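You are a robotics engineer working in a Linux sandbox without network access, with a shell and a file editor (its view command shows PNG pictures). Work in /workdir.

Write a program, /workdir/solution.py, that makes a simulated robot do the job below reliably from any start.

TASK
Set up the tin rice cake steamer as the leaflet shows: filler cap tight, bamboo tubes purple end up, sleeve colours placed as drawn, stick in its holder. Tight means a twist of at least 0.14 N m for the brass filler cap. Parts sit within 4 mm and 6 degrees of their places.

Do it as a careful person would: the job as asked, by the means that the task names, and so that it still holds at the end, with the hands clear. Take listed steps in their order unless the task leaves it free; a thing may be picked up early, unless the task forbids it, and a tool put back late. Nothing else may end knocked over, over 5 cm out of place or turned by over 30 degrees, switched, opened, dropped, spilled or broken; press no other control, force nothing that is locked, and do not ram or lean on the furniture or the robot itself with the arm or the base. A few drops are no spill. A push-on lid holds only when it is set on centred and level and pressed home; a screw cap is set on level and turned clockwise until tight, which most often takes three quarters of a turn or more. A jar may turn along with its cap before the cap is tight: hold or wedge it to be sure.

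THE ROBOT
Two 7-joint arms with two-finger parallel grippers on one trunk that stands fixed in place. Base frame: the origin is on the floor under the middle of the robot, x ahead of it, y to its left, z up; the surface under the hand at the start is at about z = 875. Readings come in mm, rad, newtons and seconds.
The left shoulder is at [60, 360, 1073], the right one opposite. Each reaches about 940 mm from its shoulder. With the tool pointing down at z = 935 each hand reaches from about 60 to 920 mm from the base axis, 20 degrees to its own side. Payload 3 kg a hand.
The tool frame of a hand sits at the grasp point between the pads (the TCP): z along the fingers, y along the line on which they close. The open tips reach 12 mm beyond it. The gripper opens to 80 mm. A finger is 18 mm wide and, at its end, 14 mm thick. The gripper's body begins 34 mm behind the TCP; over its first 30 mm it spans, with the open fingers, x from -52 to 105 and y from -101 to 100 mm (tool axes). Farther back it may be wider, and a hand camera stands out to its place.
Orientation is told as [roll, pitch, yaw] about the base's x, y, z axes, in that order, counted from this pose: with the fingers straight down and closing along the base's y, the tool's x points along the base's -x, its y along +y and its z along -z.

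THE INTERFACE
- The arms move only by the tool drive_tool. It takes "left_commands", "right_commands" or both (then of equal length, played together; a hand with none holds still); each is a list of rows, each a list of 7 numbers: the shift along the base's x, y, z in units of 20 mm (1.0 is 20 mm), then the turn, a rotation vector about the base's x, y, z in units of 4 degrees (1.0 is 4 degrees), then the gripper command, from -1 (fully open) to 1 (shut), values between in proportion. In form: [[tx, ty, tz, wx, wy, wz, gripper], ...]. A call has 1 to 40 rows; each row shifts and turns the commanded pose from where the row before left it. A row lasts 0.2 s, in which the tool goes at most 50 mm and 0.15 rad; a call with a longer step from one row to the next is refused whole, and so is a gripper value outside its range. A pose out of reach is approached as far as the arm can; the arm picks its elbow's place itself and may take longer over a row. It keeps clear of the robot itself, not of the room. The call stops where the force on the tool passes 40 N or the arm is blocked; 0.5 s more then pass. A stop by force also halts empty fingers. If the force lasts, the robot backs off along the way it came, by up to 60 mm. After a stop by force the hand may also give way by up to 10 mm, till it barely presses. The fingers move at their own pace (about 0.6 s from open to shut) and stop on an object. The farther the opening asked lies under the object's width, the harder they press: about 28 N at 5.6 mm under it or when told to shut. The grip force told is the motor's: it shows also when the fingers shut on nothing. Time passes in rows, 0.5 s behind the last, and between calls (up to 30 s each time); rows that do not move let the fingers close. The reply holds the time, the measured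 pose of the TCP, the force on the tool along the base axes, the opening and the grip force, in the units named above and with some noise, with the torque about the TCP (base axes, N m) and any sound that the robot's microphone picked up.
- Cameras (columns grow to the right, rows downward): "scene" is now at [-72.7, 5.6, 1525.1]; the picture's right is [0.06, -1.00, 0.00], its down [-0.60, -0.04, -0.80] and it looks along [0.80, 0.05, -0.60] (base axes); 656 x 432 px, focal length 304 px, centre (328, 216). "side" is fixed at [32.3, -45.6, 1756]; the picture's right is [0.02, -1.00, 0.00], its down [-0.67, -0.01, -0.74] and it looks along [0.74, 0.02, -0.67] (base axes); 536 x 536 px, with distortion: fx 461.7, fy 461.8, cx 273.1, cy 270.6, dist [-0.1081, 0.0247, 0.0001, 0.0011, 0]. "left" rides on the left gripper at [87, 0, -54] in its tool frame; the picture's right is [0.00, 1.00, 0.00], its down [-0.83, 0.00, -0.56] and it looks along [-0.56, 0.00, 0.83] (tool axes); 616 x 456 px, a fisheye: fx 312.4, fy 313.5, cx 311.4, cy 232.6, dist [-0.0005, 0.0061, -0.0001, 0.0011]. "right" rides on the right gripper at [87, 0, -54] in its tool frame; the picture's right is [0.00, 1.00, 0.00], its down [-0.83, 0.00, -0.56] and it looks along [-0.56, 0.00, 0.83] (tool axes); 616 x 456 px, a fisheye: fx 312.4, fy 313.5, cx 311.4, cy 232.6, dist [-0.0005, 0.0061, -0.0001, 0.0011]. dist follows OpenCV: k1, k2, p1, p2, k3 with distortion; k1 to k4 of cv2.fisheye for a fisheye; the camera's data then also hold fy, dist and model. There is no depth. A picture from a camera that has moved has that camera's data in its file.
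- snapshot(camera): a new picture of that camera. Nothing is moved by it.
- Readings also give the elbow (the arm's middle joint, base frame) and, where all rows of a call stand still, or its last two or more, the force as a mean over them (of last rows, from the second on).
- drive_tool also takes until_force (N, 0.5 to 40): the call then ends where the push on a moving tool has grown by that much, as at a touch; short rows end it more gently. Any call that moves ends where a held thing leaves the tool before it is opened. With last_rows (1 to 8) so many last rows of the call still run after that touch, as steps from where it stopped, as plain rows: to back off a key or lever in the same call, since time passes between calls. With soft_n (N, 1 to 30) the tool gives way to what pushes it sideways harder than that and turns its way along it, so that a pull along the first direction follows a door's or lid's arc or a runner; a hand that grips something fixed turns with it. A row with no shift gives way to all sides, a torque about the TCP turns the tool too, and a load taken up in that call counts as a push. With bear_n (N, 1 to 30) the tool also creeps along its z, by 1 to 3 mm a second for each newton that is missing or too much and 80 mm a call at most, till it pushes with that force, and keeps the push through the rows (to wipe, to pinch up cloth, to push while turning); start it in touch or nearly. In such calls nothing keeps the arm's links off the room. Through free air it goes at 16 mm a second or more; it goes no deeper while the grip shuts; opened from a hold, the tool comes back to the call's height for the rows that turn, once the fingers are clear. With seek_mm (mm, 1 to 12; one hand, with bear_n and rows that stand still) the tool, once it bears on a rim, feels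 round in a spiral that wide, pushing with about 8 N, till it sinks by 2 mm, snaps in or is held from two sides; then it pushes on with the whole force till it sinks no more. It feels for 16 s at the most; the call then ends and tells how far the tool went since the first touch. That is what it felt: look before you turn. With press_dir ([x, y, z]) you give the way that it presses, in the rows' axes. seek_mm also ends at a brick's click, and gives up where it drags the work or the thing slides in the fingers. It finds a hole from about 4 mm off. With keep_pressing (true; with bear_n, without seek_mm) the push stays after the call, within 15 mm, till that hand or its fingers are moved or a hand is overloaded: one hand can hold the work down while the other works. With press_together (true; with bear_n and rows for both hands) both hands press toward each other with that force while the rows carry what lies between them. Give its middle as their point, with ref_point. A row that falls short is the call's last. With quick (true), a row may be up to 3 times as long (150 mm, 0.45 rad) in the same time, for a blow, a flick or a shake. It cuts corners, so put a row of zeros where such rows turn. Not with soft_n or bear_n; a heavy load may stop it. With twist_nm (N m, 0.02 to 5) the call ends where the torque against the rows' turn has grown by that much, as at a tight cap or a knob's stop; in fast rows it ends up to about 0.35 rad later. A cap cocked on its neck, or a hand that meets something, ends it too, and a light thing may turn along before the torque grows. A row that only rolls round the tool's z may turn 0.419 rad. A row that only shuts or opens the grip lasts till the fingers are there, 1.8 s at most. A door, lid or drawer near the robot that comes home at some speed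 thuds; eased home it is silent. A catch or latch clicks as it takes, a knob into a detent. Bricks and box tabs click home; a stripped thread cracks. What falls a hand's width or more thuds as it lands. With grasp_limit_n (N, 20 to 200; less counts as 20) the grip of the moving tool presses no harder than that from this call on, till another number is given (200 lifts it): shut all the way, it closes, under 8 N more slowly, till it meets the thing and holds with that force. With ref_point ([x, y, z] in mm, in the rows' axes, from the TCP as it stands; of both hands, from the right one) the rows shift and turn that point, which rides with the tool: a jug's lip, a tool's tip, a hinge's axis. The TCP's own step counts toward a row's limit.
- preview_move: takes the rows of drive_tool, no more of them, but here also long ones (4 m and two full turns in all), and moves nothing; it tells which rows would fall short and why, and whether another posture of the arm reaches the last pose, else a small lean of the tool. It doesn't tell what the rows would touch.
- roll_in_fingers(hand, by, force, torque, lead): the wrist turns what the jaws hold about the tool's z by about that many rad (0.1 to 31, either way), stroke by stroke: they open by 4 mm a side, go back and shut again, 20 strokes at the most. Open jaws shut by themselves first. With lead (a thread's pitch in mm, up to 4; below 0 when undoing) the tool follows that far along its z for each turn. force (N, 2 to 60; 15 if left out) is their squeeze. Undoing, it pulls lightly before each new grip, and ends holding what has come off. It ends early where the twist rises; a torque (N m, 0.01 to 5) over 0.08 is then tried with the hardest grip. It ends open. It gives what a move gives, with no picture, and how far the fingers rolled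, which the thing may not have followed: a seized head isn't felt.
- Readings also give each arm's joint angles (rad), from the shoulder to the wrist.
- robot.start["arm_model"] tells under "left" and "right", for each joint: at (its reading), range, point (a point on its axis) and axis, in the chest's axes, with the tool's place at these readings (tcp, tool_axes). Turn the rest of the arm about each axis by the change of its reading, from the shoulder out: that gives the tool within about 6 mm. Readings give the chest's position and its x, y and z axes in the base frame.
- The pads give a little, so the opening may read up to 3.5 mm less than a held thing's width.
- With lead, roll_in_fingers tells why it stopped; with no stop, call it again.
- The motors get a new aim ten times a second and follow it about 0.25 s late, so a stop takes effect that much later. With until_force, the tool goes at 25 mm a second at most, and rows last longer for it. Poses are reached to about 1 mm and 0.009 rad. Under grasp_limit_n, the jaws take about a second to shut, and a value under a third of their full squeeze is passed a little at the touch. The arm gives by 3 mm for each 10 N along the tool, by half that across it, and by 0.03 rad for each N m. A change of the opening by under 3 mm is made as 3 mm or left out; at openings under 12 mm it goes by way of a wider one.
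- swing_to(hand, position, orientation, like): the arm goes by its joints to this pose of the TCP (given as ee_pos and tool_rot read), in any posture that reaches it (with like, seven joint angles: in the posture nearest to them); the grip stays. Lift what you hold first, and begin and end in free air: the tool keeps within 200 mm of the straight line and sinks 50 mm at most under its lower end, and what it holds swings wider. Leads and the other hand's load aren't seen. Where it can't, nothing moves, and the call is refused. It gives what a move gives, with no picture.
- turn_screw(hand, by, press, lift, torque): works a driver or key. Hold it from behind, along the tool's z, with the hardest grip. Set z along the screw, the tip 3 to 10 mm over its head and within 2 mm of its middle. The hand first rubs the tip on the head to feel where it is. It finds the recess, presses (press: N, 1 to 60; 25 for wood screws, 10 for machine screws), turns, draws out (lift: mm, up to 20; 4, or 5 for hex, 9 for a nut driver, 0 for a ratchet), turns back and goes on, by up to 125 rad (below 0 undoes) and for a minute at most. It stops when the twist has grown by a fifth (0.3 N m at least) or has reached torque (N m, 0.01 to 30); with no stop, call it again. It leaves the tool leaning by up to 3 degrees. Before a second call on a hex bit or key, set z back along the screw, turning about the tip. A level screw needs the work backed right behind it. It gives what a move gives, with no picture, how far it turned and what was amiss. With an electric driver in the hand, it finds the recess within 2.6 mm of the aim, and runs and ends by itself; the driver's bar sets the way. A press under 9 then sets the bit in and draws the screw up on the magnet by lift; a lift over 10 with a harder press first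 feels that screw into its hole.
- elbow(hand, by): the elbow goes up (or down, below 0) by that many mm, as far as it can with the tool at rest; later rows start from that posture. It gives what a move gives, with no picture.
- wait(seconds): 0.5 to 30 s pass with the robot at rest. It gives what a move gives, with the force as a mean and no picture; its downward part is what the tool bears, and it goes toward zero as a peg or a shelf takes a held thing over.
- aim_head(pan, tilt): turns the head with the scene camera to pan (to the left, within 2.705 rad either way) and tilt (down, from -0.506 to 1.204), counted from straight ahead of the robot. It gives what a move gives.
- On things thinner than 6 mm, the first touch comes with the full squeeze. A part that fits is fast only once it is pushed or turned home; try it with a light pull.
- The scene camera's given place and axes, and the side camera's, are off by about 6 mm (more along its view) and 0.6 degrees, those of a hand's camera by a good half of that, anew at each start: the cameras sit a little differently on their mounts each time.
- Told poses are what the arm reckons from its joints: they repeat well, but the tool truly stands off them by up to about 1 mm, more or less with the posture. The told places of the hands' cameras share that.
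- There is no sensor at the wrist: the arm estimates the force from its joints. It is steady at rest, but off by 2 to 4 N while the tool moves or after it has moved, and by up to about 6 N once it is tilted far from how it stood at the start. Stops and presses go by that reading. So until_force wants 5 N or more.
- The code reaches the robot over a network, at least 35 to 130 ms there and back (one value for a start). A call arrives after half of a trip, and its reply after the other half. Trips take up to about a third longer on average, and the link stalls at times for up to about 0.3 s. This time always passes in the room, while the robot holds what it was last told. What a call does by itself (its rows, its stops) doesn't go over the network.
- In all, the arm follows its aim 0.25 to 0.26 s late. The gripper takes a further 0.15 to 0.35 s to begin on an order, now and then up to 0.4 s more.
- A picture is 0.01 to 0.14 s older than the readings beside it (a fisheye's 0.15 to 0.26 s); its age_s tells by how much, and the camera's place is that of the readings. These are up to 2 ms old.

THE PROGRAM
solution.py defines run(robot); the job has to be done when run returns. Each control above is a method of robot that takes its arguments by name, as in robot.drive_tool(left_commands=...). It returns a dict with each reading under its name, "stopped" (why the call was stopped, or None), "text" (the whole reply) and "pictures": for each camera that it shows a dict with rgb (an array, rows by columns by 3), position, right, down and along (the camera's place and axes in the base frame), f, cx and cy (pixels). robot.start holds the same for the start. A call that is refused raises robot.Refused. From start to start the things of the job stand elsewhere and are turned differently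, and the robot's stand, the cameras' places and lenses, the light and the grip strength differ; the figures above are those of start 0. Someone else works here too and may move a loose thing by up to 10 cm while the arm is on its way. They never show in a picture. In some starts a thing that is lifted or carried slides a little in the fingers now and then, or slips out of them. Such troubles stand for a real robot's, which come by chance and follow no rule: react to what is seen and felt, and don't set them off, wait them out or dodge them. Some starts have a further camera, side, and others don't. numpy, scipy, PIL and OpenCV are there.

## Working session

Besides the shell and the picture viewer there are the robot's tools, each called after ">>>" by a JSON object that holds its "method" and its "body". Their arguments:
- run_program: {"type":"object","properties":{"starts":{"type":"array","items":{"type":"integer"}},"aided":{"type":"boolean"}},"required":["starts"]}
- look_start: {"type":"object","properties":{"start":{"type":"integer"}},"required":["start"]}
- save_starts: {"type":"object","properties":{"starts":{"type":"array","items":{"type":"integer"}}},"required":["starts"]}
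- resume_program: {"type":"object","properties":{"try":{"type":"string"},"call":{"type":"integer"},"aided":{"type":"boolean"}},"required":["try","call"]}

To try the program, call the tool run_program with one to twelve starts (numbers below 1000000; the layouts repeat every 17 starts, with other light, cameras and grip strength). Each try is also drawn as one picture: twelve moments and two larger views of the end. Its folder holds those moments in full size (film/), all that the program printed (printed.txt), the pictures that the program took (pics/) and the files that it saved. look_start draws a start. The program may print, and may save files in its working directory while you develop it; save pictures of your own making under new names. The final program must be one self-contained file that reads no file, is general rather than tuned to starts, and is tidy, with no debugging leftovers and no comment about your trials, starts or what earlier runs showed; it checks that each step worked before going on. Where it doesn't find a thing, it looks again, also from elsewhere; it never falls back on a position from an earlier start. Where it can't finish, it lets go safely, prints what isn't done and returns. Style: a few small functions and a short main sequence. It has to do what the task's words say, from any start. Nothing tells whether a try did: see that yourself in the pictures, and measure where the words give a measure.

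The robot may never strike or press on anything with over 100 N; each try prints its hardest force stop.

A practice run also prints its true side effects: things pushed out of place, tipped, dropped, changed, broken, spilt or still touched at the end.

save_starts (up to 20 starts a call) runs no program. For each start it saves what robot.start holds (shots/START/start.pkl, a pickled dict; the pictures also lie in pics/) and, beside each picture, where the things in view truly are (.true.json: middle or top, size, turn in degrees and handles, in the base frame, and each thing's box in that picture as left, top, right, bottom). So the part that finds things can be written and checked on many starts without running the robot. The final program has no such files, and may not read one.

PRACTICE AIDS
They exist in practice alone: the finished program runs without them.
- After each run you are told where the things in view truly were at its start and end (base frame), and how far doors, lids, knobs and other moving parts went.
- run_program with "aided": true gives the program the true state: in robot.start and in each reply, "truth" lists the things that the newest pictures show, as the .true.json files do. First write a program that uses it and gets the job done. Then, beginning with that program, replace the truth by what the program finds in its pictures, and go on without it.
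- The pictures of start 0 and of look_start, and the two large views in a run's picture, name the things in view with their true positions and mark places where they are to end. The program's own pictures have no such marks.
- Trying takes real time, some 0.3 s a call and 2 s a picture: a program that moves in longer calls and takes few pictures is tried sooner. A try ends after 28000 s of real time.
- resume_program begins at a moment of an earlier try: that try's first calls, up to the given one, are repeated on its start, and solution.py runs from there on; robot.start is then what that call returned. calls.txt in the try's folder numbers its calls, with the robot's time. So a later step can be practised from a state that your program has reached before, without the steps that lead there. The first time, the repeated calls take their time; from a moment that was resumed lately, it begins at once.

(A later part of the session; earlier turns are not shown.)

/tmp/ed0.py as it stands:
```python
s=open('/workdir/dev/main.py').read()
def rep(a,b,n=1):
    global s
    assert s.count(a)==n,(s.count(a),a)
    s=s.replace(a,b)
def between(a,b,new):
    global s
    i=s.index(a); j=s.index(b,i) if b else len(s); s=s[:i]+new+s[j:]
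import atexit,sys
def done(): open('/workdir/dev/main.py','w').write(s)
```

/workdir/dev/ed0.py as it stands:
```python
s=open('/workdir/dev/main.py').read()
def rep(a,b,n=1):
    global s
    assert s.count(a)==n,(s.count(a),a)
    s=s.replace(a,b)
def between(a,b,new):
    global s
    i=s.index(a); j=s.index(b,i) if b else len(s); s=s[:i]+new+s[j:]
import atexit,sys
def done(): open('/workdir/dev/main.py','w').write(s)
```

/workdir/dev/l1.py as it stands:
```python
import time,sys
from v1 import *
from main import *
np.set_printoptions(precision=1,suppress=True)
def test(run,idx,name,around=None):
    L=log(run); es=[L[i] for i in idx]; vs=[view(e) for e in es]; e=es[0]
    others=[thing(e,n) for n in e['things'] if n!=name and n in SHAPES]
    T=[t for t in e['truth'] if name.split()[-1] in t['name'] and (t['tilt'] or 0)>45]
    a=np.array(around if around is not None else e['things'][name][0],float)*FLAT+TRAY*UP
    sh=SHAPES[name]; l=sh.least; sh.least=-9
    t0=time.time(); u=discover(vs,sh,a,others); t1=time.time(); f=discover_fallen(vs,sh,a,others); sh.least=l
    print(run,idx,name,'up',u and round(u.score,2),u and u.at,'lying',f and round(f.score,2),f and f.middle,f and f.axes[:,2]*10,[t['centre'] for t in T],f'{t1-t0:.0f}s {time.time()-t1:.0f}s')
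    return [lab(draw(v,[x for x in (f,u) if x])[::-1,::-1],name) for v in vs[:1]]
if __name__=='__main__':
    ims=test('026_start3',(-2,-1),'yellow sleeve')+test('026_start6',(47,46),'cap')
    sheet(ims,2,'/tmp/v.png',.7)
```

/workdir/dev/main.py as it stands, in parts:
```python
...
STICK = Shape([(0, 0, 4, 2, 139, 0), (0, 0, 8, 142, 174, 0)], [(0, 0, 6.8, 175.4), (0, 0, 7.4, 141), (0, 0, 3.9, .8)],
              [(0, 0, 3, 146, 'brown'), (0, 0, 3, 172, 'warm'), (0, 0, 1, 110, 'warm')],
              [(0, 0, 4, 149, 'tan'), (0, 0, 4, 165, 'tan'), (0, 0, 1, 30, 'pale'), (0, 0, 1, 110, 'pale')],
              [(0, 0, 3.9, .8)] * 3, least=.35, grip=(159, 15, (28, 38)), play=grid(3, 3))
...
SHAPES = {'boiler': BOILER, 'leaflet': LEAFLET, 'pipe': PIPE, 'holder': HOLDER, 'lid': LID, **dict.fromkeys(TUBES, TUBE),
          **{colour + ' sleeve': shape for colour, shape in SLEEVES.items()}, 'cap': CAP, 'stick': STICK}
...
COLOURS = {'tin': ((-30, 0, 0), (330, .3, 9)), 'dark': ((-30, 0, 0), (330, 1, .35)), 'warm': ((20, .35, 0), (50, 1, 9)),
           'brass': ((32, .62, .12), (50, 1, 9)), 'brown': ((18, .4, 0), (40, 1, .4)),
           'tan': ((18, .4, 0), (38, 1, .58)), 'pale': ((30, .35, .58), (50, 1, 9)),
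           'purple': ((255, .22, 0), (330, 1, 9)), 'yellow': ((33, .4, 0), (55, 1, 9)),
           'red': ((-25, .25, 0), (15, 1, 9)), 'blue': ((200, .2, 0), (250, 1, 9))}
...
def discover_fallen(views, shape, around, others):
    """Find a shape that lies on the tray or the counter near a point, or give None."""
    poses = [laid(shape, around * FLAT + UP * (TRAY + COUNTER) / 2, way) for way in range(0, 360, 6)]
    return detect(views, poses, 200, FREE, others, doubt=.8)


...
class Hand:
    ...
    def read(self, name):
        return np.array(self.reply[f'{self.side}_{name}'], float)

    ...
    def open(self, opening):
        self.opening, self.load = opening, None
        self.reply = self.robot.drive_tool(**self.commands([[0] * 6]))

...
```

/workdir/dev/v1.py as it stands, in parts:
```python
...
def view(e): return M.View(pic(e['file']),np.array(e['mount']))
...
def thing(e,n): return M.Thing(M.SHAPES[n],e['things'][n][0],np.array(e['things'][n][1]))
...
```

```bash
cd /workdir; cat dev/l3.py dev/l4.py; cat dev/v1.py; for d in runs/034_*; do echo $d $(grep -c "SEE stick.*r200" $d/out.txt); done; grep "SEE stick.*r200" runs/03[34]_*/out.txt | awk '$5>0' | cut -c1-170 | grep -v start32 | head -40
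```

```text
from l1 import *
def rack(e):
    th=[thing(log(e['run'])[12],n) for n in (*TUBES,'stick')]; holes=[t.at[:2] for t in th]
    return holes
import l1
L=log('031_start12'); ims=[]
for i in (181,187):
    es=L[i:i+2]; vs=[view(e) for e in es]; e=es[0]
    holes=rack(e); line=np.linspace(holes[0] + 10 * unit(holes[0] - holes[-1]), holes[-1], 8)
    others=[thing(e,n) for n in e['things'] if n!='stick' and n in SHAPES]+[Thing(Shape([(*at, 26, 0, 28, 0) for at in holes], bulk=[(*at, 32, 0, 28, 0) for at in line]),TRAY*UP)]
    for k in range(2):
        f=discover_fallen(vs,STICK,np.array(e['things']['stick'][0]),others)
        if not f: break
        print(i,f.score,f.middle,f.axes[:,2]); others.append(f); ims.append(lab(draw(vs[0],[f])[::-1,::-1],str(i)))
sheet(ims,2,'/tmp/v.png',.6)
from l1 import *
L=log('031_start12'); es=L[181:183]; vs=[view(e) for e in es]
T=[t for t in es[0]['truth'] if 'stick' in t['name']][0]; print(T)
best=[]
for way in range(0,360,3):
    th=laid(STICK,np.array(T['centre'])*FLAT+UP*880,way)
    s=vs[0].likeness(th,shifts=grid(6,1)); best.append((s.max(),way,th.at+grid(6,1)[s.argmax()],th.axes))
best.sort(key=lambda b:-b[0]); print([(round(b[0],2),b[1]) for b in best[:5]])
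th=Thing(STICK,best[0][2],best[0][3]); print([v.likeness(th) for v in vs]); fit(vs,th,FREE); print([v.likeness(th) for v in vs],th.middle,th.tilt)
bare=Thing(replace(STICK,paint=()),th.at,th.axes); print([v.likeness(bare) for v in vs])
ims=[]
for v in vs:
    c=v.project(th.middle).astype(int); a=draw(v,[],4); b=draw(v,[th],4)
    ims+=[x[max(0,4*c[1]-300):4*c[1]+300,max(0,4*c[0]-300):4*c[0]+300] for x in (a,b)]
sheet(ims,4,'/tmp/v.png',.7)
np.set_printoptions(precision=2)
for v in vs:
    hsv=cv2.cvtColor(v.rgb,cv2.COLOR_RGB2HSV)
    for z in (10,40,70,110,135,146,150,158,166,172):
        print(z,sample(hsv,v.project(th.point(UP*z))[None,None])[0,0],end=' ')
    print()
for run in ('032_start3','032_start6','032_start7','032_start9','032_start12','032_start13'):
    L=log(run)
    for e in (L[2],L[3]):
        v=view(e); hsv=cv2.cvtColor(v.rgb,cv2.COLOR_RGB2HSV); th=thing(L[12],'stick')
        th=detect([v],[th],10,LEVEL,doubt=-9)
        print(run,round(th.score,2),end=' ')
        for z in (70,110,146,152,158,166,172): print(z,sample(hsv,v.project(th.point(UP*z))[None,None])[0,0],end=' ')
        print()
import sys,cv2,numpy as np,json,importlib
from lg import log
from geo import load
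from show import sheet,lab
import main as M
def pic(f):
    j=json.load(open(f[:-3]+'json')); j['rgb']=cv2.imread(f)[:,:,::-1].copy()
    for k in ('position','right','down','along'): j[k]=np.array(j[k],float)
    return j
def view(e): return M.View(pic(e['file']),np.array(e['mount']))
def draw(v,things,s=2,others=(),cols=((0,255,0),(0,0,255),(255,0,0),(0,255,255))):
    im=cv2.resize(v.picture['rgb'][:,:,::-1],None,fx=s,fy=s,interpolation=cv2.INTER_CUBIC)
    for i,t in enumerate(things):
        p,_=t.outline(v.eye,others)
        if len(p):
            for q in v.project(p): cv2.circle(im,tuple(int(round((c+.5)*s-.5)) for c in q),1,cols[i%len(cols)],-1)
    return im
def thing(e,n): return M.Thing(M.SHAPES[n],e['things'][n][0],np.array(e['things'][n][1]))
if __name__=='__main__':
    L=log(sys.argv[1]); ims=[]
    for i in eval(sys.argv[2]):
        e=L[i-1]; v=view(e); ims.append(lab(draw(v,[thing(e,n) for n in sys.argv[3:]])[::-1,::-1],f"#{e['n']} {e['hand']}"))
    sheet(ims,2,'/tmp/v.png',.75)
runs/034_start19 0
runs/034_start21 0
runs/034_start25 33
runs/034_start27 31
runs/034_start28 33
runs/034_start30 0
runs/034_start31 0
runs/034_start32 26
runs/034_start33 0
runs/034_start35 0
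runs/033_start3/out.txt:   SEE stick #141 right r200 0.33 by search [672.2 -91.  886.6] d tilt 88.1 ERR [-11.3   6.6  -0.5] tt 87 58.3s
runs/033_start3/out.txt:   SEE stick #145 right r200 0.29 by search [796.8  -4.  885.5] d tilt 89.4 ERR [27.8 44.8 -3.6] tt 87 60.1s
runs/033_start3/out.txt:   SEE stick #151 right r200 0.25 by search [ 742.4 -230.3  885.5] d tilt 91.1 ERR [ -36.7 -180.1   -6.2] tt 87 60.4s
runs/033_start3/out.txt:   SEE stick #155 right r200 0.10 LOW by search [ 348.6 -725.   885.8] d tilt 90.1 ERR [-385.6 -506.    -4.3] tt 87 59.9s
runs/033_start3/out.txt:   SEE stick #157 right r200 0.41 by search [693.3 -89.7 886. ] d tilt 88.6 ERR [ 6.2  1.  -1.9] tt 87 57.3s
runs/034_start25/out.txt:   SEE stick #91 right r200 0.40 by search [ 734.9 -284.6  885.5] d tilt 90.9 ERR [  0.1  -0.5 -16.9] tt 103 55.3s
runs/034_start25/out.txt:   SEE stick #95 right r200 0.28 by search [ 597.2 -230.4  885.6] d tilt 90.5 ERR [-219.7   99.9  -16.2] tt 103 55.0s
runs/034_start25/out.txt:   SEE stick #101 right r200 0.21 LOW by search [ 581.  -135.8  885.9] d tilt 90.0 ERR [-222.8  194.3  -15.1] tt 103 56.0s
runs/034_start25/out.txt:   SEE stick #107 right r200 0.21 LOW by search [727.5  98.3 886.1] d tilt 89.8 ERR [-75.8 254.2 -14.5] tt 103 57.5s
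runs/034_start25/out.txt:   SEE stick #109 right r200 0.43 by search [770.3  68.8 888.4] d tilt 92.4 ERR [-36.3 224.5 -16.2] tt 103 56.2s
runs/034_start25/out.txt:   SEE stick #115 right r200 0.40 by search [ 584.8 -177.7  885.9] d tilt 90.6 ERR [-227.2  152.8  -16.1] tt 103 56.4s
runs/034_start25/out.txt:   SEE stick #121 right r200 0.33 by search [ 737.6 -300.2  885.9] d tilt 89.9 ERR [ -1.8  -8.4 -14.9] tt 103 54.9s
runs/034_start25/out.txt:   SEE stick #125 right r200 0.12 LOW by search [749.  -29.4 885.5] d tilt 89.4 ERR [-80.2 299.4 -14.5] tt 103 55.8s
runs/034_start25/out.txt:   SEE stick #130 right r200 0.14 LOW by search [375.1 -24.2 885.6] d tilt 90.1 ERR [-439.   131.3  -15.6] tt 103 58.0s
runs/034_start25/out.txt:   SEE stick #132 right r200 0.43 by search [769.6  68.9 888.8] d tilt 92.2 ERR [-36.8 224.6 -15.6] tt 103 56.5s
runs/034_start25/out.txt:   SEE stick #138 right r200 0.26 LOW by search [ 584.2 -190.4  885.6] d tilt 91.3 ERR [-226.6  140.   -17.3] tt 103 56.1s
runs/034_start25/out.txt:   SEE stick #140 right r200 0.38 by search [ 737.5 -300.6  885.8] d tilt 89.8 ERR [ -2.   -8.7 -14.9] tt 103 57.1s
runs/034_start25/out.txt:   SEE stick #144 right r200 0.25 LOW by search [ 597.3 -214.5  884.8] d tilt 91.1 ERR [-219.8  115.8  -17.9] tt 103 56.0s
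runs/034_start25/out.txt:   SEE stick #149 right r200 0.27 LOW by search [ 743.4 -317.1  886.5] d tilt 87.7 ERR [ -3.6 -15.7 -11. ] tt 103 55.2s
runs/034_start25/out.txt:   SEE stick #151 right r200 0.30 by search [ 734.  -295.7  886.4] d tilt 90.0 ERR [ -3.4  -7.  -14.6] tt 103 68.2s
runs/034_start25/out.txt:   SEE stick #155 right r200 0.22 LOW by search [ 585.  -201.6  886.1] d tilt 90.0 ERR [-227.   128.9  -15. ] tt 103 69.6s
runs/034_start25/out.txt:   SEE stick #157 right r200 0.32 by search [ 703.2 -293.1  885.8] d tilt 92.2 ERR [-196.2  -53.2  -18.5] tt 103 68.1s
runs/034_start25/out.txt:   SEE stick #163 right r200 0.21 LOW by search [ 587.9 -223.7  884.8] d tilt 90.5 ERR [-225.7  106.8  -17. ] tt 103 64.5s
runs/034_start25/out.txt:   SEE stick #168 right r200 0.23 LOW by search [ 375.4 -201.7  885.7] d tilt 90.0 ERR [-438.2  128.8  -15.3] tt 103 57.5s
runs/034_start25/out.txt:   SEE stick #170 right r200 0.42 by search [770.4  68.6 888.3] d tilt 92.6 ERR [-36.2 224.4 -16.6] tt 103 60.2s
runs/034_start25/out.txt:   SEE stick #176 right r200 0.33 by search [ 596.4 -178.   885.3] d tilt 89.7 ERR [-221.5  152.3  -15.2] tt 103 63.2s
runs/034_start25/out.txt:   SEE stick #182 right r200 0.30 by search [ 735.3 -295.6  886.7] d tilt 90.4 ERR [ -2.4  -6.4 -14.9] tt 103 66.8s
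runs/034_start25/out.txt:   SEE stick #186 right r200 0.21 LOW by search [583.6 136.2 884.9] d tilt 91.8 ERR [-141.   381.9  -19. ] tt 103 57.5s
runs/034_start25/out.txt:   SEE stick #191 right r200 0.21 LOW by search [727.4  98.3 885.6] d tilt 90.0 ERR [-75.3 254.2 -15.4] tt 103 59.3s
runs/034_start25/out.txt:   SEE stick #193 right r200 0.24 LOW by search [ 733.7 -295.9  886.2] d tilt 89.9 ERR [ -3.8  -7.1 -14.6] tt 103 61.4s
runs/034_start25/out.txt:   SEE stick #195 right r200 0.29 by search [ 586.3 -244.5  885.9] d tilt 90.4 ERR [-225.6   85.9  -15.7] tt 103 61.4s
runs/034_start25/out.txt:   SEE stick #201 right r200 0.37 by search [ 737.3 -300.1  886.1] d tilt 89.8 ERR [ -2.1  -8.2 -14.6] tt 103 58.8s
runs/034_start25/out.txt:   SEE stick #205 right r200 0.13 LOW by search [757.9 139.8 885.9] d tilt 91.2 ERR [-141.6  381.4  -16.9] tt 103 70.0s
runs/034_start25/out.txt:   SEE stick #210 right r200 0.18 LOW by search [774.1  77.1 885.8] d tilt 89.7 ERR [-37.7 232.6 -14.8] tt 103 66.7s
runs/034_start25/out.txt:   SEE stick #212 right r200 0.41 by search [770.5  68.1 888.4] d tilt 92.9 ERR [-36.  223.9 -17. ] tt 103 58.6s
runs/034_start25/out.txt:   SEE stick #218 right r200 0.20 LOW by search [742.9 -28.7 885. ] d tilt 90.0 ERR [-85.4 300.3 -16. ] tt 103 59.8s
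runs/034_start25/out.txt:   SEE stick #220 right r200 0.32 by search [ 736.3 -300.6  885.7] d tilt 89.3 ERR [ -3.2  -8.6 -14.2] tt 103 57.4s
runs/034_start25/out.txt:   SEE stick #224 right r200 0.28 LOW by search [ 587.6 -239.5  885.3] d tilt 90.7 ERR [-225.2   91.   -16.7] tt 103 64.5s
runs/034_start27/out.txt:   SEE stick #99 right r200 0.34 by search [780.9 -51.3 886.9] d tilt 91.1 ERR [-33.  231.3 -15.7] tt 102 55.9s
runs/034_start27/out.txt:   SEE stick #103 right r200 0.38 by search [ 723.6 -349.6  885.1] d tilt 92.1 ERR [  0.7  12.5 -19.1] tt 102 57.7s
```

```bash
cd /workdir; cat > dev/l8.py <<'E'
from l1 import *
import main as M
np.set_printoptions(precision=2, suppress=True)
var=sys.argv[1]
if var=='a': M.COLOURS['pale']=((32,.35,.35),(50,1,9))
if var=='b': M.COLOURS['pale']=M.COLOURS['warm']
for run,i in (('033_start3',140),('031_start12',181),('031_start12',187),('034_start32',99),('034_start32',129)):
    L=log(run); es=L[i:i+2]; vs=[view(e) for e in es]; e=es[0]
    others=[thing(e,n) for n in e['things'] if n!='stick' and n in SHAPES]
    T=[t for t in e['truth'] if 'stick' in t['name']][0]
    f=discover_fallen(vs,STICK,np.array(e['things']['stick'][0]),others)
    print(var,run,i,f and (round(f.score,2),f.middle-T['centre']),flush=True)
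E
(dev/py dev/l8.py a > /tmp/a.txt &  dev/py dev/l8.py b > /tmp/b.txt; wait); cat /tmp/a.txt /tmp/b.txt
```

```text
a 033_start3 140 (np.float64(0.47), array([ 0.86, -0.12,  0.62]))
a 031_start12 181 (np.float64(0.54), array([2.05, 1.59, 0.04]))
a 031_start12 187 (np.float64(0.35), array([ -71.34, -173.42,   -2.83]))
a 034_start32 99 (np.float64(0.55), array([0.3 , 1.15, 0.06]))
a 034_start32 129 (np.float64(0.53), array([ 1.17, -0.32, -0.11]))
b 033_start3 140 (np.float64(0.47), array([ 0.86, -0.12,  0.62]))
b 031_start12 181 (np.float64(0.54), array([2.05, 1.59, 0.04]))
b 031_start12 187 (np.float64(0.41), array([  60.35, -302.05,   -2.46]))
b 034_start32 99 (np.float64(0.55), array([0.3 , 1.15, 0.06]))
b 034_start32 129 (np.float64(0.53), array([ 1.17, -0.32, -0.11]))
```

```bash
cd /workdir; dev/py - <<'E'
exec(open('/workdir/dev/ed0.py').read())
rep("'pale': ((30, .35, .58), (50, 1, 9))","'pale': ((32, .35, .35), (50, 1, 9))")
done()
E
dev/build
```

```text
974 dev/main.py
```

>>> {"method": "run_program", "body": {"starts": [25,27,28,32,37,40,43,46], "aided": true}}

```text
start 25: the program ran to its end; ended at 960 s after 534 calls; force stops 0; side effects: none; picture: runs/035_start25/film.png
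truly, at the start (base frame, mm): tin steamer boiler middle [688.0, 307.0, 935.0], turned -89.0 degrees; tin nozzle lid middle [679.0, 39.0, 898.0], turned -54.0 degrees; bamboo tube middle [738.0, -111.0, 956.0], turned -89.0 degrees; cloth grip sleeve middle [636.0, -149.0, 916.0], turned -89.0 degrees; bamboo tube middle [739.0, -167.0, 956.0], turned -89.0 degrees; cloth grip sleeve middle [637.0, -213.0, 916.0], turned -89.0 degrees; bamboo tube middle [740.0, -223.0, 956.0], turned -89.0 degrees; cloth grip sleeve middle [634.0, -85.0, 916.0], turned -89.0 degrees; push stick middle [740.0, -269.0, 969.0], turned -89.0 degrees; brass filler cap middle [641.0, -267.0, 897.0], turned -89.0 degrees; steamer parts tray middle [682.0, -79.0, 892.0], turned -89.0 degrees
truly, at the end (base frame, mm): tin steamer boiler middle [690.0, 306.0, 935.0], turned -90.0 degrees; tin nozzle lid middle [691.0, 305.0, 990.0], turned -90.0 degrees; bamboo tube middle [713.0, 350.0, 1058.0], turned 27.0 degrees; cloth grip sleeve middle [641.0, 305.0, 1042.0], turned -52.0 degrees; bamboo tube middle [712.0, 259.0, 1058.0], turned 18.0 degrees; cloth grip sleeve middle [713.0, 259.0, 1042.0], turned -3.0 degrees; bamboo tube middle [641.0, 305.0, 1058.0], turned 26.0 degrees; cloth grip sleeve middle [712.0, 350.0, 1042.0], turned -60.0 degrees; push stick middle [630.0, 234.0, 987.0], turned -51.0 degrees; brass filler cap middle [745.0, 305.0, 1000.0], turned 176.0 degrees; steamer leaflet middle [698.0, 658.0, 1008.0], turned -90.0 degrees
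truly, parts that move: bowl cabinet left drawer slides from 0 (shut) to 328 (open) mm: 0 at the start, 0 to 0 on the way, 0 at the end; bowl cabinet right drawer slides from 0 (shut) to 328 (open) mm: 0 at the start, 0 to 0 on the way, 0 at the end; ice crusher lid turns from 0 (shut) to 110 (open) degrees: -0 at the start, -0 to -0 on the way, -0 at the end
['put in the left tube: it slipped out of the fingers', 'put in the yellow sleeve: it slipped out of the fingers', 'The steamer is set up.'] The steamer is set up.

start 27: the program ran to its end; ended at 889 s after 479 calls; force stops 0; side effects: none; picture: runs/035_start27/film.png
truly, at the start (base frame, mm): tin steamer boiler middle [682.0, 203.0, 935.0], turned -95.0 degrees; tin nozzle lid middle [686.0, -53.0, 898.0], turned -57.0 degrees; bamboo tube middle [736.0, -206.0, 956.0], turned -92.0 degrees; cloth grip sleeve middle [632.0, -239.0, 916.0], turned -92.0 degrees; bamboo tube middle [735.0, -262.0, 956.0], turned -92.0 degrees; cloth grip sleeve middle [630.0, -303.0, 916.0], turned -92.0 degrees; bamboo tube middle [733.0, -318.0, 956.0], turned -92.0 degrees; cloth grip sleeve middle [634.0, -175.0, 916.0], turned -92.0 degrees; push stick middle [729.0, -364.0, 969.0], turned -92.0 degrees; brass filler cap middle [632.0, -357.0, 897.0], turned -92.0 degrees; steamer parts tray middle [682.0, -171.0, 892.0], turned -92.0 degrees; ice block middle [861.0, 138.0, 896.0], turned -180.0 degrees; ice block middle [885.0, 90.0, 896.0], turned -180.0 degrees; ice tub middle [885.0, 115.0, 890.0], turned -180.0 degrees; ice block middle [909.0, 138.0, 896.0], turned -180.0 degrees
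truly, at the end (base frame, mm): tin steamer boiler middle [683.0, 202.0, 935.0], turned -97.0 degrees; tin nozzle lid middle [683.0, 201.0, 990.0], turned -97.0 degrees; bamboo tube middle [710.0, 243.0, 1058.0], turned 7.0 degrees; cloth grip sleeve middle [633.0, 207.0, 1042.0], turned -51.0 degrees; bamboo tube middle [698.0, 154.0, 1058.0], turned 13.0 degrees; cloth grip sleeve middle [698.0, 154.0, 1042.0], turned -75.0 degrees; bamboo tube middle [633.0, 207.0, 1058.0], turned 21.0 degrees; cloth grip sleeve middle [710.0, 244.0, 1042.0], turned -46.0 degrees; push stick middle [614.0, 136.0, 987.0], turned -50.0 degrees; brass filler cap middle [738.0, 195.0, 1000.0], turned -175.0 degrees; steamer leaflet middle [678.0, 562.0, 1008.0], turned -86.0 degrees; steamer parts tray middle [683.0, -171.0, 892.0], turned -92.0 degrees
truly, parts that move: bowl cabinet left drawer slides from 0 (shut) to 328 (open) mm: 0 at the start, 0 to 0 on the way, 0 at the end; bowl cabinet right drawer slides from 0 (shut) to 328 (open) mm: 0 at the start, 0 to 0 on the way, 0 at the end; ice crusher lid turns from 0 (shut) to 110 (open) degrees: -0 at the start, -0 to -0 on the way, -0 at the end
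['The steamer is set up.'] The steamer is set up.

start 28: the program ran to its end; ended at 615 s after 390 calls; force stops 0; side effects: none; picture: runs/035_start28/film.png
truly, at the start (base frame, mm): tin steamer boiler middle [679.0, 196.0, 935.0], turned -96.0 degrees; tin nozzle lid middle [690.0, -62.0, 898.0], turned -55.0 degrees; bamboo tube middle [745.0, -213.0, 956.0], turned -90.0 degrees; cloth grip sleeve middle [642.0, -249.0, 916.0], turned -90.0 degrees; bamboo tube middle [745.0, -269.0, 956.0], turned -90.0 degrees; cloth grip sleeve middle [642.0, -313.0, 916.0], turned -90.0 degrees; bamboo tube middle [745.0, -325.0, 956.0], turned -90.0 degrees; cloth grip sleeve middle [642.0, -185.0, 916.0], turned -90.0 degrees; push stick middle [743.0, -371.0, 969.0], turned -90.0 degrees; brass filler cap middle [645.0, -367.0, 897.0], turned -90.0 degrees; steamer parts tray middle [690.0, -180.0, 892.0], turned -90.0 degrees; ice block middle [861.0, 138.0, 896.0], turned -180.0 degrees; ice block middle [885.0, 90.0, 896.0], turned -180.0 degrees
truly, at the end (base frame, mm): tin steamer boiler middle [745.0, 202.0, 935.0], turned -97.0 degrees; tin nozzle lid middle [680.0, 196.0, 997.0], turned -97.0 degrees; bamboo tube middle [745.0, -213.0, 956.0], turned -90.0 degrees; cloth grip sleeve middle [642.0, -249.0, 916.0], turned -90.0 degrees; bamboo tube middle [745.0, -269.0, 956.0], turned -90.0 degrees; cloth grip sleeve middle [642.0, -313.0, 916.0], turned -90.0 degrees; bamboo tube middle [745.0, -325.0, 956.0], turned -90.0 degrees; cloth grip sleeve middle [642.0, -185.0, 916.0], turned -90.0 degrees; push stick middle [745.0, -371.0, 968.0], turned -90.0 degrees; brass filler cap middle [645.0, -367.0, 897.0], turned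 -90.0 degrees; steamer leaflet middle [677.0, 545.0, 1008.0], turned -89.0 degrees; steamer parts tray middle [690.0, -180.0, 892.0], turned -90.0 degrees
truly, parts that move: bowl cabinet left drawer slides from 0 (shut) to 328 (open) mm: 0 at the start, 0 to 0 on the way, 0 at the end; bowl cabinet right drawer slides from 0 (shut) to 328 (open) mm: 0 at the start, 0 to 0 on the way, 0 at the end; ice crusher lid turns from 0 (shut) to 110 (open) degrees: -0 at the start, -0 to -0 on the way, -0 at the end
['put on the lid: cannot find the lid', 'put on the lid: cannot find the lid', 'put on the lid: cannot find the lid', 'put on the lid: cannot find the lid', 'put on the lid: cannot find the lid', 'Not done: put on the lid, and all that follows it.'] Not done: put on the lid, and all that follows it.

start 32: the program ran to its end; ended at 900 s after 506 calls; force stops 0; side effects: none; picture: runs/035_start32/film.png
truly, at the start (base frame, mm): tin steamer boiler middle [667.0, 195.0, 935.0], turned -94.0 degrees; tin nozzle lid middle [695.0, -56.0, 898.0], turned -54.0 degrees; bamboo tube middle [754.0, -206.0, 956.0], turned -89.0 degrees; cloth grip sleeve middle [652.0, -244.0, 916.0], turned -89.0 degrees; bamboo tube middle [756.0, -262.0, 956.0], turned -89.0 degrees; cloth grip sleeve middle [654.0, -308.0, 916.0], turned -89.0 degrees; bamboo tube middle [757.0, -318.0, 956.0], turned -89.0 degrees; cloth grip sleeve middle [651.0, -180.0, 916.0], turned -89.0 degrees; push stick middle [756.0, -364.0, 969.0], turned -89.0 degrees; brass filler cap middle [658.0, -362.0, 897.0], turned -89.0 degrees
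truly, at the end (base frame, mm): tin steamer boiler middle [667.0, 195.0, 935.0], turned -95.0 degrees; tin nozzle lid middle [666.0, 195.0, 990.0], turned -95.0 degrees; bamboo tube middle [690.0, 238.0, 1058.0], turned 14.0 degrees; cloth grip sleeve middle [616.0, 199.0, 1042.0], turned -62.0 degrees; bamboo tube middle [683.0, 148.0, 1058.0], turned 26.0 degrees; cloth grip sleeve middle [683.0, 148.0, 1042.0], turned -13.0 degrees; bamboo tube middle [616.0, 199.0, 1058.0], turned 22.0 degrees; cloth grip sleeve middle [690.0, 238.0, 1042.0], turned -46.0 degrees; push stick middle [600.0, 129.0, 987.0], turned -46.0 degrees; brass filler cap middle [722.0, 190.0, 1000.0], turned 179.0 degrees; steamer leaflet middle [690.0, 568.0, 1008.0], turned -88.0 degrees; steamer parts tray middle [698.0, -174.0, 892.0], turned -89.0 degrees
truly, parts that move: bowl cabinet left drawer slides from 0 (shut) to 328 (open) mm: 0 at the start, 0 to 0 on the way, 0 at the end; bowl cabinet right drawer slides from 0 (shut) to 328 (open) mm: 0 at the start, 0 to 0 on the way, 0 at the end
['put in the left tube: it has slid too far in the fingers', 'The steamer is set up.'] The steamer is set up.

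start 37: the program ran to its end; ended at 858 s after 478 calls; force stops 0; side effects: none; picture: runs/035_start37/film.png
truly, at the start (base frame, mm): tin steamer boiler middle [738.0, 192.0, 935.0], turned -85.0 degrees; tin nozzle lid middle [740.0, -62.0, 898.0], turned -55.0 degrees; bamboo tube middle [795.0, -213.0, 956.0], turned -90.0 degrees; cloth grip sleeve middle [692.0, -249.0, 916.0], turned -90.0 degrees; bamboo tube middle [795.0, -269.0, 956.0], turned -90.0 degrees; cloth grip sleeve middle [692.0, -313.0, 916.0], turned -90.0 degrees; bamboo tube middle [795.0, -325.0, 956.0], turned -90.0 degrees; cloth grip sleeve middle [692.0, -185.0, 916.0], turned -90.0 degrees; push stick middle [793.0, -371.0, 969.0], turned -90.0 degrees; brass filler cap middle [695.0, -367.0, 897.0], turned -90.0 degrees; steamer parts tray middle [740.0, -180.0, 892.0], turned -90.0 degrees
truly, at the end (base frame, mm): tin steamer boiler middle [739.0, 189.0, 935.0], turned -86.0 degrees; tin nozzle lid middle [739.0, 188.0, 990.0], turned -85.0 degrees; bamboo tube middle [755.0, 235.0, 1058.0], turned 6.0 degrees; cloth grip sleeve middle [689.0, 184.0, 1042.0], turned -73.0 degrees; bamboo tube middle [764.0, 145.0, 1058.0], turned 22.0 degrees; cloth grip sleeve middle [764.0, 144.0, 1042.0], turned -143.0 degrees; bamboo tube middle [689.0, 184.0, 1058.0], turned 29.0 degrees; cloth grip sleeve middle [756.0, 235.0, 1042.0], turned -48.0 degrees; push stick middle [684.0, 113.0, 987.0], turned -53.0 degrees; brass filler cap middle [794.0, 193.0, 1000.0], turned 175.0 degrees; steamer leaflet middle [744.0, 567.0, 1008.0], turned -92.0 degrees; steamer parts tray middle [740.0, -180.0, 892.0], turned -90.0 degrees
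truly, parts that move: bowl cabinet left drawer slides from 0 (shut) to 328 (open) mm: 0 at the start, 0 to 0 on the way, 0 at the end; ice crusher lid turns from 0 (shut) to 110 (open) degrees: -0 at the start, -0 to -0 on the way, -0 at the end; bowl cabinet right drawer slides from 0 (shut) to 328 (open) mm: 0 at the start, 0 to 0 on the way, 0 at the end
['The steamer is set up.'] POSTURE left [-0.564, -0.356, 0.435] [-0.115, -0.318, 0.059] [ 519.7  379.8 1209.9] [-0.2  0. ]

start 40: the program ran to its end; ended at 846 s after 480 calls; force stops 0; side effects: none; picture: runs/035_start40/film.png
truly, at the start (base frame, mm): tin steamer boiler middle [657.0, 251.0, 935.0], turned -91.0 degrees; tin nozzle lid middle [698.0, -5.0, 898.0], turned -59.0 degrees; bamboo tube middle [743.0, -159.0, 956.0], turned -94.0 degrees; cloth grip sleeve middle [637.0, -188.0, 916.0], turned -94.0 degrees; bamboo tube middle [739.0, -215.0, 956.0], turned -94.0 degrees; cloth grip sleeve middle [633.0, -252.0, 916.0], turned -94.0 degrees; bamboo tube middle [735.0, -271.0, 956.0], turned -94.0 degrees; cloth grip sleeve middle [642.0, -124.0, 916.0], turned -94.0 degrees; push stick middle [730.0, -317.0, 969.0], turned -94.0 degrees; brass filler cap middle [632.0, -306.0, 897.0], turned -94.0 degrees; ice block middle [861.0, 188.0, 896.0], turned 180.0 degrees; ice block middle [885.0, 140.0, 896.0], turned 180.0 degrees; ice tub middle [885.0, 165.0, 890.0], turned 180.0 degrees; ice block middle [909.0, 188.0, 896.0], turned 180.0 degrees; garlic clove middle [890.0, -10.0, 882.0], turned -90.0 degrees; melamine bowl middle [885.0, 325.0, 903.0], turned 180.0 degrees
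truly, at the end (base frame, mm): tin steamer boiler middle [658.0, 251.0, 935.0], turned -93.0 degrees; tin nozzle lid middle [659.0, 251.0, 990.0], turned -94.0 degrees; bamboo tube middle [682.0, 295.0, 1058.0], turned 15.0 degrees; cloth grip sleeve middle [609.0, 254.0, 1042.0], turned -59.0 degrees; bamboo tube middle [676.0, 204.0, 1058.0], turned 11.0 degrees; cloth grip sleeve middle [676.0, 204.0, 1042.0], turned -8.0 degrees; bamboo tube middle [609.0, 255.0, 1058.0], turned 18.0 degrees; cloth grip sleeve middle [683.0, 295.0, 1042.0], turned -63.0 degrees; push stick middle [592.0, 181.0, 986.0], turned -52.0 degrees; brass filler cap middle [713.0, 248.0, 1000.0], turned 170.0 degrees; steamer leaflet middle [674.0, 617.0, 1008.0], turned -92.0 degrees; steamer parts tray middle [690.0, -122.0, 892.0], turned -94.0 degrees
truly, parts that move: bowl cabinet left drawer slides from 0 (shut) to 328 (open) mm: 0 at the start, 0 to 0 on the way, 0 at the end; bowl cabinet right drawer slides from 0 (shut) to 328 (open) mm: 0 at the start, 0 to 0 on the way, 0 at the end; ice crusher lid turns from 0 (shut) to 110 (open) degrees: -0 at the start, -0 to -0 on the way, -0 at the end
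['The steamer is set up.'] The steamer is set up.

start 43: the program ran to its end; ended at 866 s after 487 calls; force stops 0; side effects: none; picture: runs/035_start43/film.png
truly, at the start (base frame, mm): tin steamer boiler middle [669.0, 194.0, 935.0], turned -94.0 degrees; tin nozzle lid middle [678.0, -62.0, 898.0], turned -56.0 degrees; bamboo tube middle [730.0, -214.0, 956.0], turned -91.0 degrees; cloth grip sleeve middle [627.0, -248.0, 916.0], turned -91.0 degrees; bamboo tube middle [729.0, -270.0, 956.0], turned -91.0 degrees; cloth grip sleeve middle [625.0, -312.0, 916.0], turned -91.0 degrees; bamboo tube middle [728.0, -326.0, 956.0], turned -91.0 degrees; cloth grip sleeve middle [628.0, -184.0, 916.0], turned -91.0 degrees; push stick middle [726.0, -373.0, 969.0], turned -91.0 degrees; brass filler cap middle [627.0, -366.0, 897.0], turned -91.0 degrees; steamer parts tray middle [676.0, -180.0, 892.0], turned -91.0 degrees
truly, at the end (base frame, mm): tin steamer boiler middle [669.0, 193.0, 935.0], turned -96.0 degrees; tin nozzle lid middle [669.0, 193.0, 990.0], turned -96.0 degrees; bamboo tube middle [695.0, 235.0, 1058.0], turned 7.0 degrees; cloth grip sleeve middle [620.0, 198.0, 1042.0], turned -59.0 degrees; bamboo tube middle [685.0, 146.0, 1058.0], turned 24.0 degrees; cloth grip sleeve middle [686.0, 147.0, 1042.0], turned -3.0 degrees; bamboo tube middle [619.0, 198.0, 1058.0], turned 12.0 degrees; cloth grip sleeve middle [696.0, 235.0, 1042.0], turned -49.0 degrees; push stick middle [601.0, 128.0, 987.0], turned -48.0 degrees; brass filler cap middle [724.0, 188.0, 1000.0], turned -176.0 degrees; steamer leaflet middle [674.0, 540.0, 1008.0], turned -87.0 degrees; steamer parts tray middle [676.0, -180.0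, 892.0], turned -91.0 degrees
truly, parts that move: bowl cabinet left drawer slides from 0 (shut) to 328 (open) mm: 0 at the start, 0 to 0 on the way, 0 at the end; bowl cabinet right drawer slides from 0 (shut) to 328 (open) mm: 0 at the start, 0 to 0 on the way, 0 at the end
['The steamer is set up.'] The steamer is set up.

start 46: the program ran to its end; ended at 887 s after 492 calls; force stops 0; side effects: none; picture: runs/035_start46/film.png
truly, at the start (base frame, mm): tin steamer boiler middle [665.0, 245.0, 935.0], turned -90.0 degrees; tin nozzle lid middle [690.0, -12.0, 898.0], turned -55.0 degrees; bamboo tube middle [745.0, -163.0, 956.0], turned -90.0 degrees; cloth grip sleeve middle [642.0, -199.0, 916.0], turned -90.0 degrees; bamboo tube middle [745.0, -219.0, 956.0], turned -90.0 degrees; cloth grip sleeve middle [642.0, -263.0, 916.0], turned -90.0 degrees; bamboo tube middle [745.0, -275.0, 956.0], turned -90.0 degrees; cloth grip sleeve middle [642.0, -135.0, 916.0], turned -90.0 degrees; push stick middle [743.0, -321.0, 969.0], turned -90.0 degrees; brass filler cap middle [645.0, -317.0, 897.0], turned -90.0 degrees; steamer parts tray middle [690.0, -130.0, 892.0], turned -90.0 degrees; calamansi middle [849.0, -457.0, 889.0], turned -101.0 degrees; calamansi middle [851.0, -499.0, 888.0], turned 180.0 degrees; drinking glass middle [860.0, -185.0, 918.0], turned -180.0 degrees; calamansi middle [892.0, -457.0, 888.0], turned -59.0 degrees; calamansi middle [888.0, -500.0, 888.0], turned -140.0 degrees
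truly, at the end (base frame, mm): tin steamer boiler middle [664.0, 245.0, 935.0], turned -91.0 degrees; tin nozzle lid middle [664.0, 244.0, 990.0], turned -90.0 degrees; bamboo tube middle [685.0, 290.0, 1058.0], turned 20.0 degrees; cloth grip sleeve middle [613.0, 245.0, 1042.0], turned -56.0 degrees; bamboo tube middle [685.0, 199.0, 1058.0], turned 26.0 degrees; cloth grip sleeve middle [686.0, 199.0, 1042.0], turned -62.0 degrees; bamboo tube middle [614.0, 245.0, 1058.0], turned 22.0 degrees; cloth grip sleeve middle [685.0, 290.0, 1042.0], turned -47.0 degrees; push stick middle [601.0, 173.0, 986.0], turned -49.0 degrees; brass filler cap middle [719.0, 244.0, 1000.0], turned -173.0 degrees; steamer leaflet middle [695.0, 628.0, 1008.0], turned -90.0 degrees; steamer parts tray middle [690.0, -130.0, 892.0], turned -90.0 degrees
truly, parts that move: bowl cabinet left drawer slides from 0 (shut) to 328 (open) mm: 0 at the start, 0 to 0 on the way, 0 at the end; mould plunger slides from 0 (shut) to 12 (open) mm: -0 at the start, -0 to -0 on the way, -0 at the end; bowl cabinet right drawer slides from 0 (shut) to 328 (open) mm: 0 at the start, 0 to 0 on the way, 0 at the end; ice crusher lid turns from 0 (shut) to 110 (open) degrees: -0 at the start, -0 to -0 on the way, -0 at the end
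['The steamer is set up.'] The steamer is set up.
```

```bash
cd /workdir; dev/sum 035; dev/ex 035_start28 "STEP put on the lid" 40 200
```

```text
== 035_start25 lidtries 1 inserts 25 torque 0.20 0.24 
      1 put in the left tube: it slipped out of the fingers
      1 put in the yellow sleeve: it slipped out of the fingers
      1 The steamer is set up.
== 035_start27 lidtries 1 inserts 25 torque 0.24 0.33 
      1 The steamer is set up.
== 035_start28 lidtries 1 inserts 2 torque 
      1 put on the lid: it is not in its place
      1 put on the lid: cannot find the boiler
      1 put on the lid: the boiler has moved
      5 put on the lid: cannot find the lid
      1 Not done: put on the lid, and all that follows it.
== 035_start32 lidtries 1 inserts 25 torque 0.24 0.26 
      1 put in the left tube: it has slid too far in the fingers
      1 The steamer is set up.
== 035_start37 lidtries 1 inserts 25 torque 0.52 0.34 
      1 The steamer is set up.
== 035_start40 lidtries 1 inserts 25 torque 0.35 0.31 
      1 The steamer is set up.
== 035_start43 lidtries 1 inserts 25 torque -0.01 0.01 0.00 0.42 0.46 
      1 The steamer is set up.
== 035_start46 lidtries 3 inserts 27 torque 0.25 0.18 
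      1 The steamer is set up.
STEP put on the lid 85.0 cpu 29
   SEE boiler #14 left r14 0.76 by sight [679.5 195.8 875. ] d[ 0.8 -2.3  0. ] tilt 0.0 ERR [ 0.5 -0.2  0. ] tt 0 dyaw -0.4 0.1s
   SEE boiler #14 left r14 0.57 by sight [679.6 199.1 875.1] d[0.9 1.  0.1] tilt 0.0 ERR [0.6 3.1 0.1] tt 0 dyaw -3.9 0.1s
   SEE boiler #14 left r14 0.53 by sight [679.5 195.8 875. ] d[ 0.8 -2.4  0. ] tilt 0.0 ERR [ 0.5 -0.2  0. ] tt 0 dyaw 5.2 0.1s
   SEE lid #16 right r8 0.60 by sight [689.  -61.6 881. ] d[-0.8  0.3  0. ] tilt 0.0 ERR [-1.   0.4 -0. ] tt 0 dyaw 0.2 0.0s
   SEE lid #16 right r8 0.60 by sight [689.  -61.6 881. ] d[-0.8  0.3  0. ] tilt 0.0 ERR [-1.   0.4 -0. ] tt 0 dyaw -0.0 0.0s
   SEE lid #16 right r8 0.60 by sight [689.  -61.6 881. ] d[-0.8  0.4  0. ] tilt 0.0 ERR [-1.   0.4 -0. ] tt 0 dyaw 0.3 0.0s
   SEE tube #16 right r8 0.78 by sight [ 743.3 -212.8  882.1] d[ 2.5  2.9 -0. ] tilt 0.1 ERR [-1.6  0.2  1.1] tt 0 0.0s
   SEE tube #16 right r8 0.84 by sight [ 743.2 -268.7  881.9] d[ 2.   3.3 -0. ] tilt 0.0 ERR [-1.8  0.4  0.9] tt 0 0.0s
   SEE tube #16 right r8 0.80 by sight [ 743.5 -324.7  881.9] d[ 2.1  3.6 -0. ] tilt 0.2 ERR [-1.4  0.5  0.9] tt 0 0.0s
   SEE sleeve #16 right r8 0.73 by sight [ 640.3 -248.7  882.3] d[3.  3.2 0. ] tilt 0.3 ERR [-1.6  0.4  1.3] tt 0 0.0s
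   SEE sleeve #16 right r8 0.81 by sight [ 640.3 -312.3  882.5] d[3.  3.2 0. ] tilt 0.2 ERR [-1.6  0.7  1.5] tt 0 0.0s
   SEE sleeve #16 right r8 0.68 by sight [ 640.5 -185.   882.6] d[3.1 2.6 0. ] tilt 0.2 ERR [-1.5  0.   1.6] tt 0 0.0s
   SEE cap #16 right r8 0.73 by sight [ 644.3 -366.4  881. ] d[3.5 3.6 0. ] tilt 0.0 ERR [-0.7  0.6  0. ] tt 0 0.0s
   SEE stick #16 right r8 0.72 by sight [ 750.9 -377.6  880.7] d[10.7 -3.8  0. ] tilt 4.3 ERR [ 2.7 -2.5 -1. ] tt 1 0.0s
   SEE stick #16 right r8 0.63 by sight [ 742.4 -377.8  880.7] d[ 2.2 -4.1 -0. ] tilt 2.7 ERR [-1.2 -2.7 -0.9] tt 1 0.0s
   SEE stick #16 right r8 0.17 LOW by sight [ 733.4 -378.6  880.7] d[-6.7 -4.9 -0. ] tilt 3.8 ERR [-5.6 -3.5 -1. ] tt 1 0.0s
   SEE stick #16 right r8 0.69 by sight [ 750.1 -370.6  880.7] d[10.   3.2  0. ] tilt 3.4 ERR [ 2.  -0.  -0.9] tt 1 0.0s
   SEE stick #16 right r8 0.65 by sight [ 742.  -369.8  880.7] d[ 1.9  3.9 -0. ] tilt 0.5 ERR [-1.5  0.7 -0.8] tt 1 0.0s
   SEE stick #16 right r8 0.56 by sight [ 734.8 -369.5  880.7] d[-5.4  4.2 -0. ] tilt 2.6 ERR [-4.2  1.  -0.9] tt 1 0.0s
   SEE stick #16 right r8 0.51 by sight [ 750.5 -362.6  880.7] d[10.3 11.2 -0. ] tilt 4.7 ERR [ 2.3  3.4 -1.1] tt 1 0.0s
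   SEE stick #16 right r8 0.54 by sight [ 742.3 -363.3  880.7] d[ 2.1 10.4 -0. ] tilt 3.3 ERR [-1.3  2.6 -0.9] tt 1 0.0s
   SEE stick #16 right r8 0.54 by sight [ 735.2 -362.9  880.7] d[-4.9 10.8 -0. ] tilt 4.2 ERR [-3.8  3.  -1. ] tt 1 0.0s
   CHOOSE left [649.  -90.8 906.9] [-54.8  10. ] room 18.6 stretch 626
   SEE lid #17 left r14 0.72 by sight [689.9 -61.7 881.5] d[0.1 0.2 0.5] tilt 0.1 ERR [-0.1  0.3  0.5] tt 0 dyaw 0.1 0.0s
   SEE lid #17 left r14 0.45 by sight [689.9 -61.9 881.7] d[0.  0.1 0.7] tilt 0.2 ERR [-0.1  0.1  0.7] tt 0 dyaw -3.6 0.0s
   SEE lid #17 left r14 0.46 by sight [689.9 -61.7 881.6] d[0.1 0.2 0.6] tilt 0.1 ERR [-0.   0.3  0.6] tt 0 dyaw 4.0 0.0s
   LOAD lid #18 left 0.54 tcp in thing [  0.7 -50.7  26.6] tilt 0.2 w 39.0 ERR [0.  1.2 0.8] tt 0 dyaw 0.1
   CHOOSE left [629.2 200.8 999.8] [-96.4  10.1] room 17.6 stretch 525
   LOAD lid #19 left 0.57 tcp in thing [ -0.2 -50.   26.5] tilt 0.2 w 39.0 ERR [0.6 0.2 0.2] tt 0 dyaw 0.6
   STOP left insert [ 630.4  201.4 1006.6] to [629.9 201.6 990.6] [-96.3  10. ] F [ 0.6  0.3 -1.5] w 39.0 stopped in row 11 (left hand): the force on t 
   SEE lid #20 left r10 0.65 by sight [679.9 195.8 979.2] d[ 0.4 -0.   6.2] tilt 0.4 ERR [-0.2 -0.2 -0.8] tt 0 dyaw 0.4 0.1s
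   SEE lid #20 left r10 0.65 by sight [680.  195.8 979.2] d[ 0.4 -0.   6.1] tilt 0.4 ERR [-0.1 -0.2 -0.8] tt 0 dyaw 0.4 0.1s
   SEE lid #20 left r10 0.58 by sight [680.7 196.9 978.4] d[1.1 1.  5.4] tilt 0.7 ERR [ 0.6  1.  -1.6] tt 0 dyaw 2.1 0.1s
put on the lid: it is not in its place
   SEE lid #22 left r10 0.66 by sight [680.3 195.7 978.8] d[ 0.7 -0.1  5.7] tilt 0.5 ERR [ 0.1 -0.2 -1.2] tt 0 dyaw 0.4 0.1s
   SEE lid #22 left r10 0.66 by sight [680.3 195.7 978.8] d[ 0.7 -0.1  5.7] tilt 0.5 ERR [ 0.1 -0.2 -1.2] tt 0 dyaw 0.3 0.1s
   SEE lid #22 left r10 0.66 by sight [680.3 195.8 978.8] d[ 0.8 -0.   5.7] tilt 0.4 ERR [ 0.2 -0.2 -1.2] tt 0 dyaw 0.5 0.1s
   SEE boiler #24 left r14 0.02 LOW by sight [682.  195.6 875. ] d[ 2.5 -0.2 -0. ] tilt 0.0 ERR [-63.   -6.4  -0. ] tt 0 dyaw 0.4 0.1s
   SEE boiler #24 left r14 0.03 LOW by sight [681.9 198.1 875. ] d[2.4 2.3 0. ] tilt 0.0 ERR [-63.1  -3.9   0. ] tt 0 dyaw -4.7 0.1s
```

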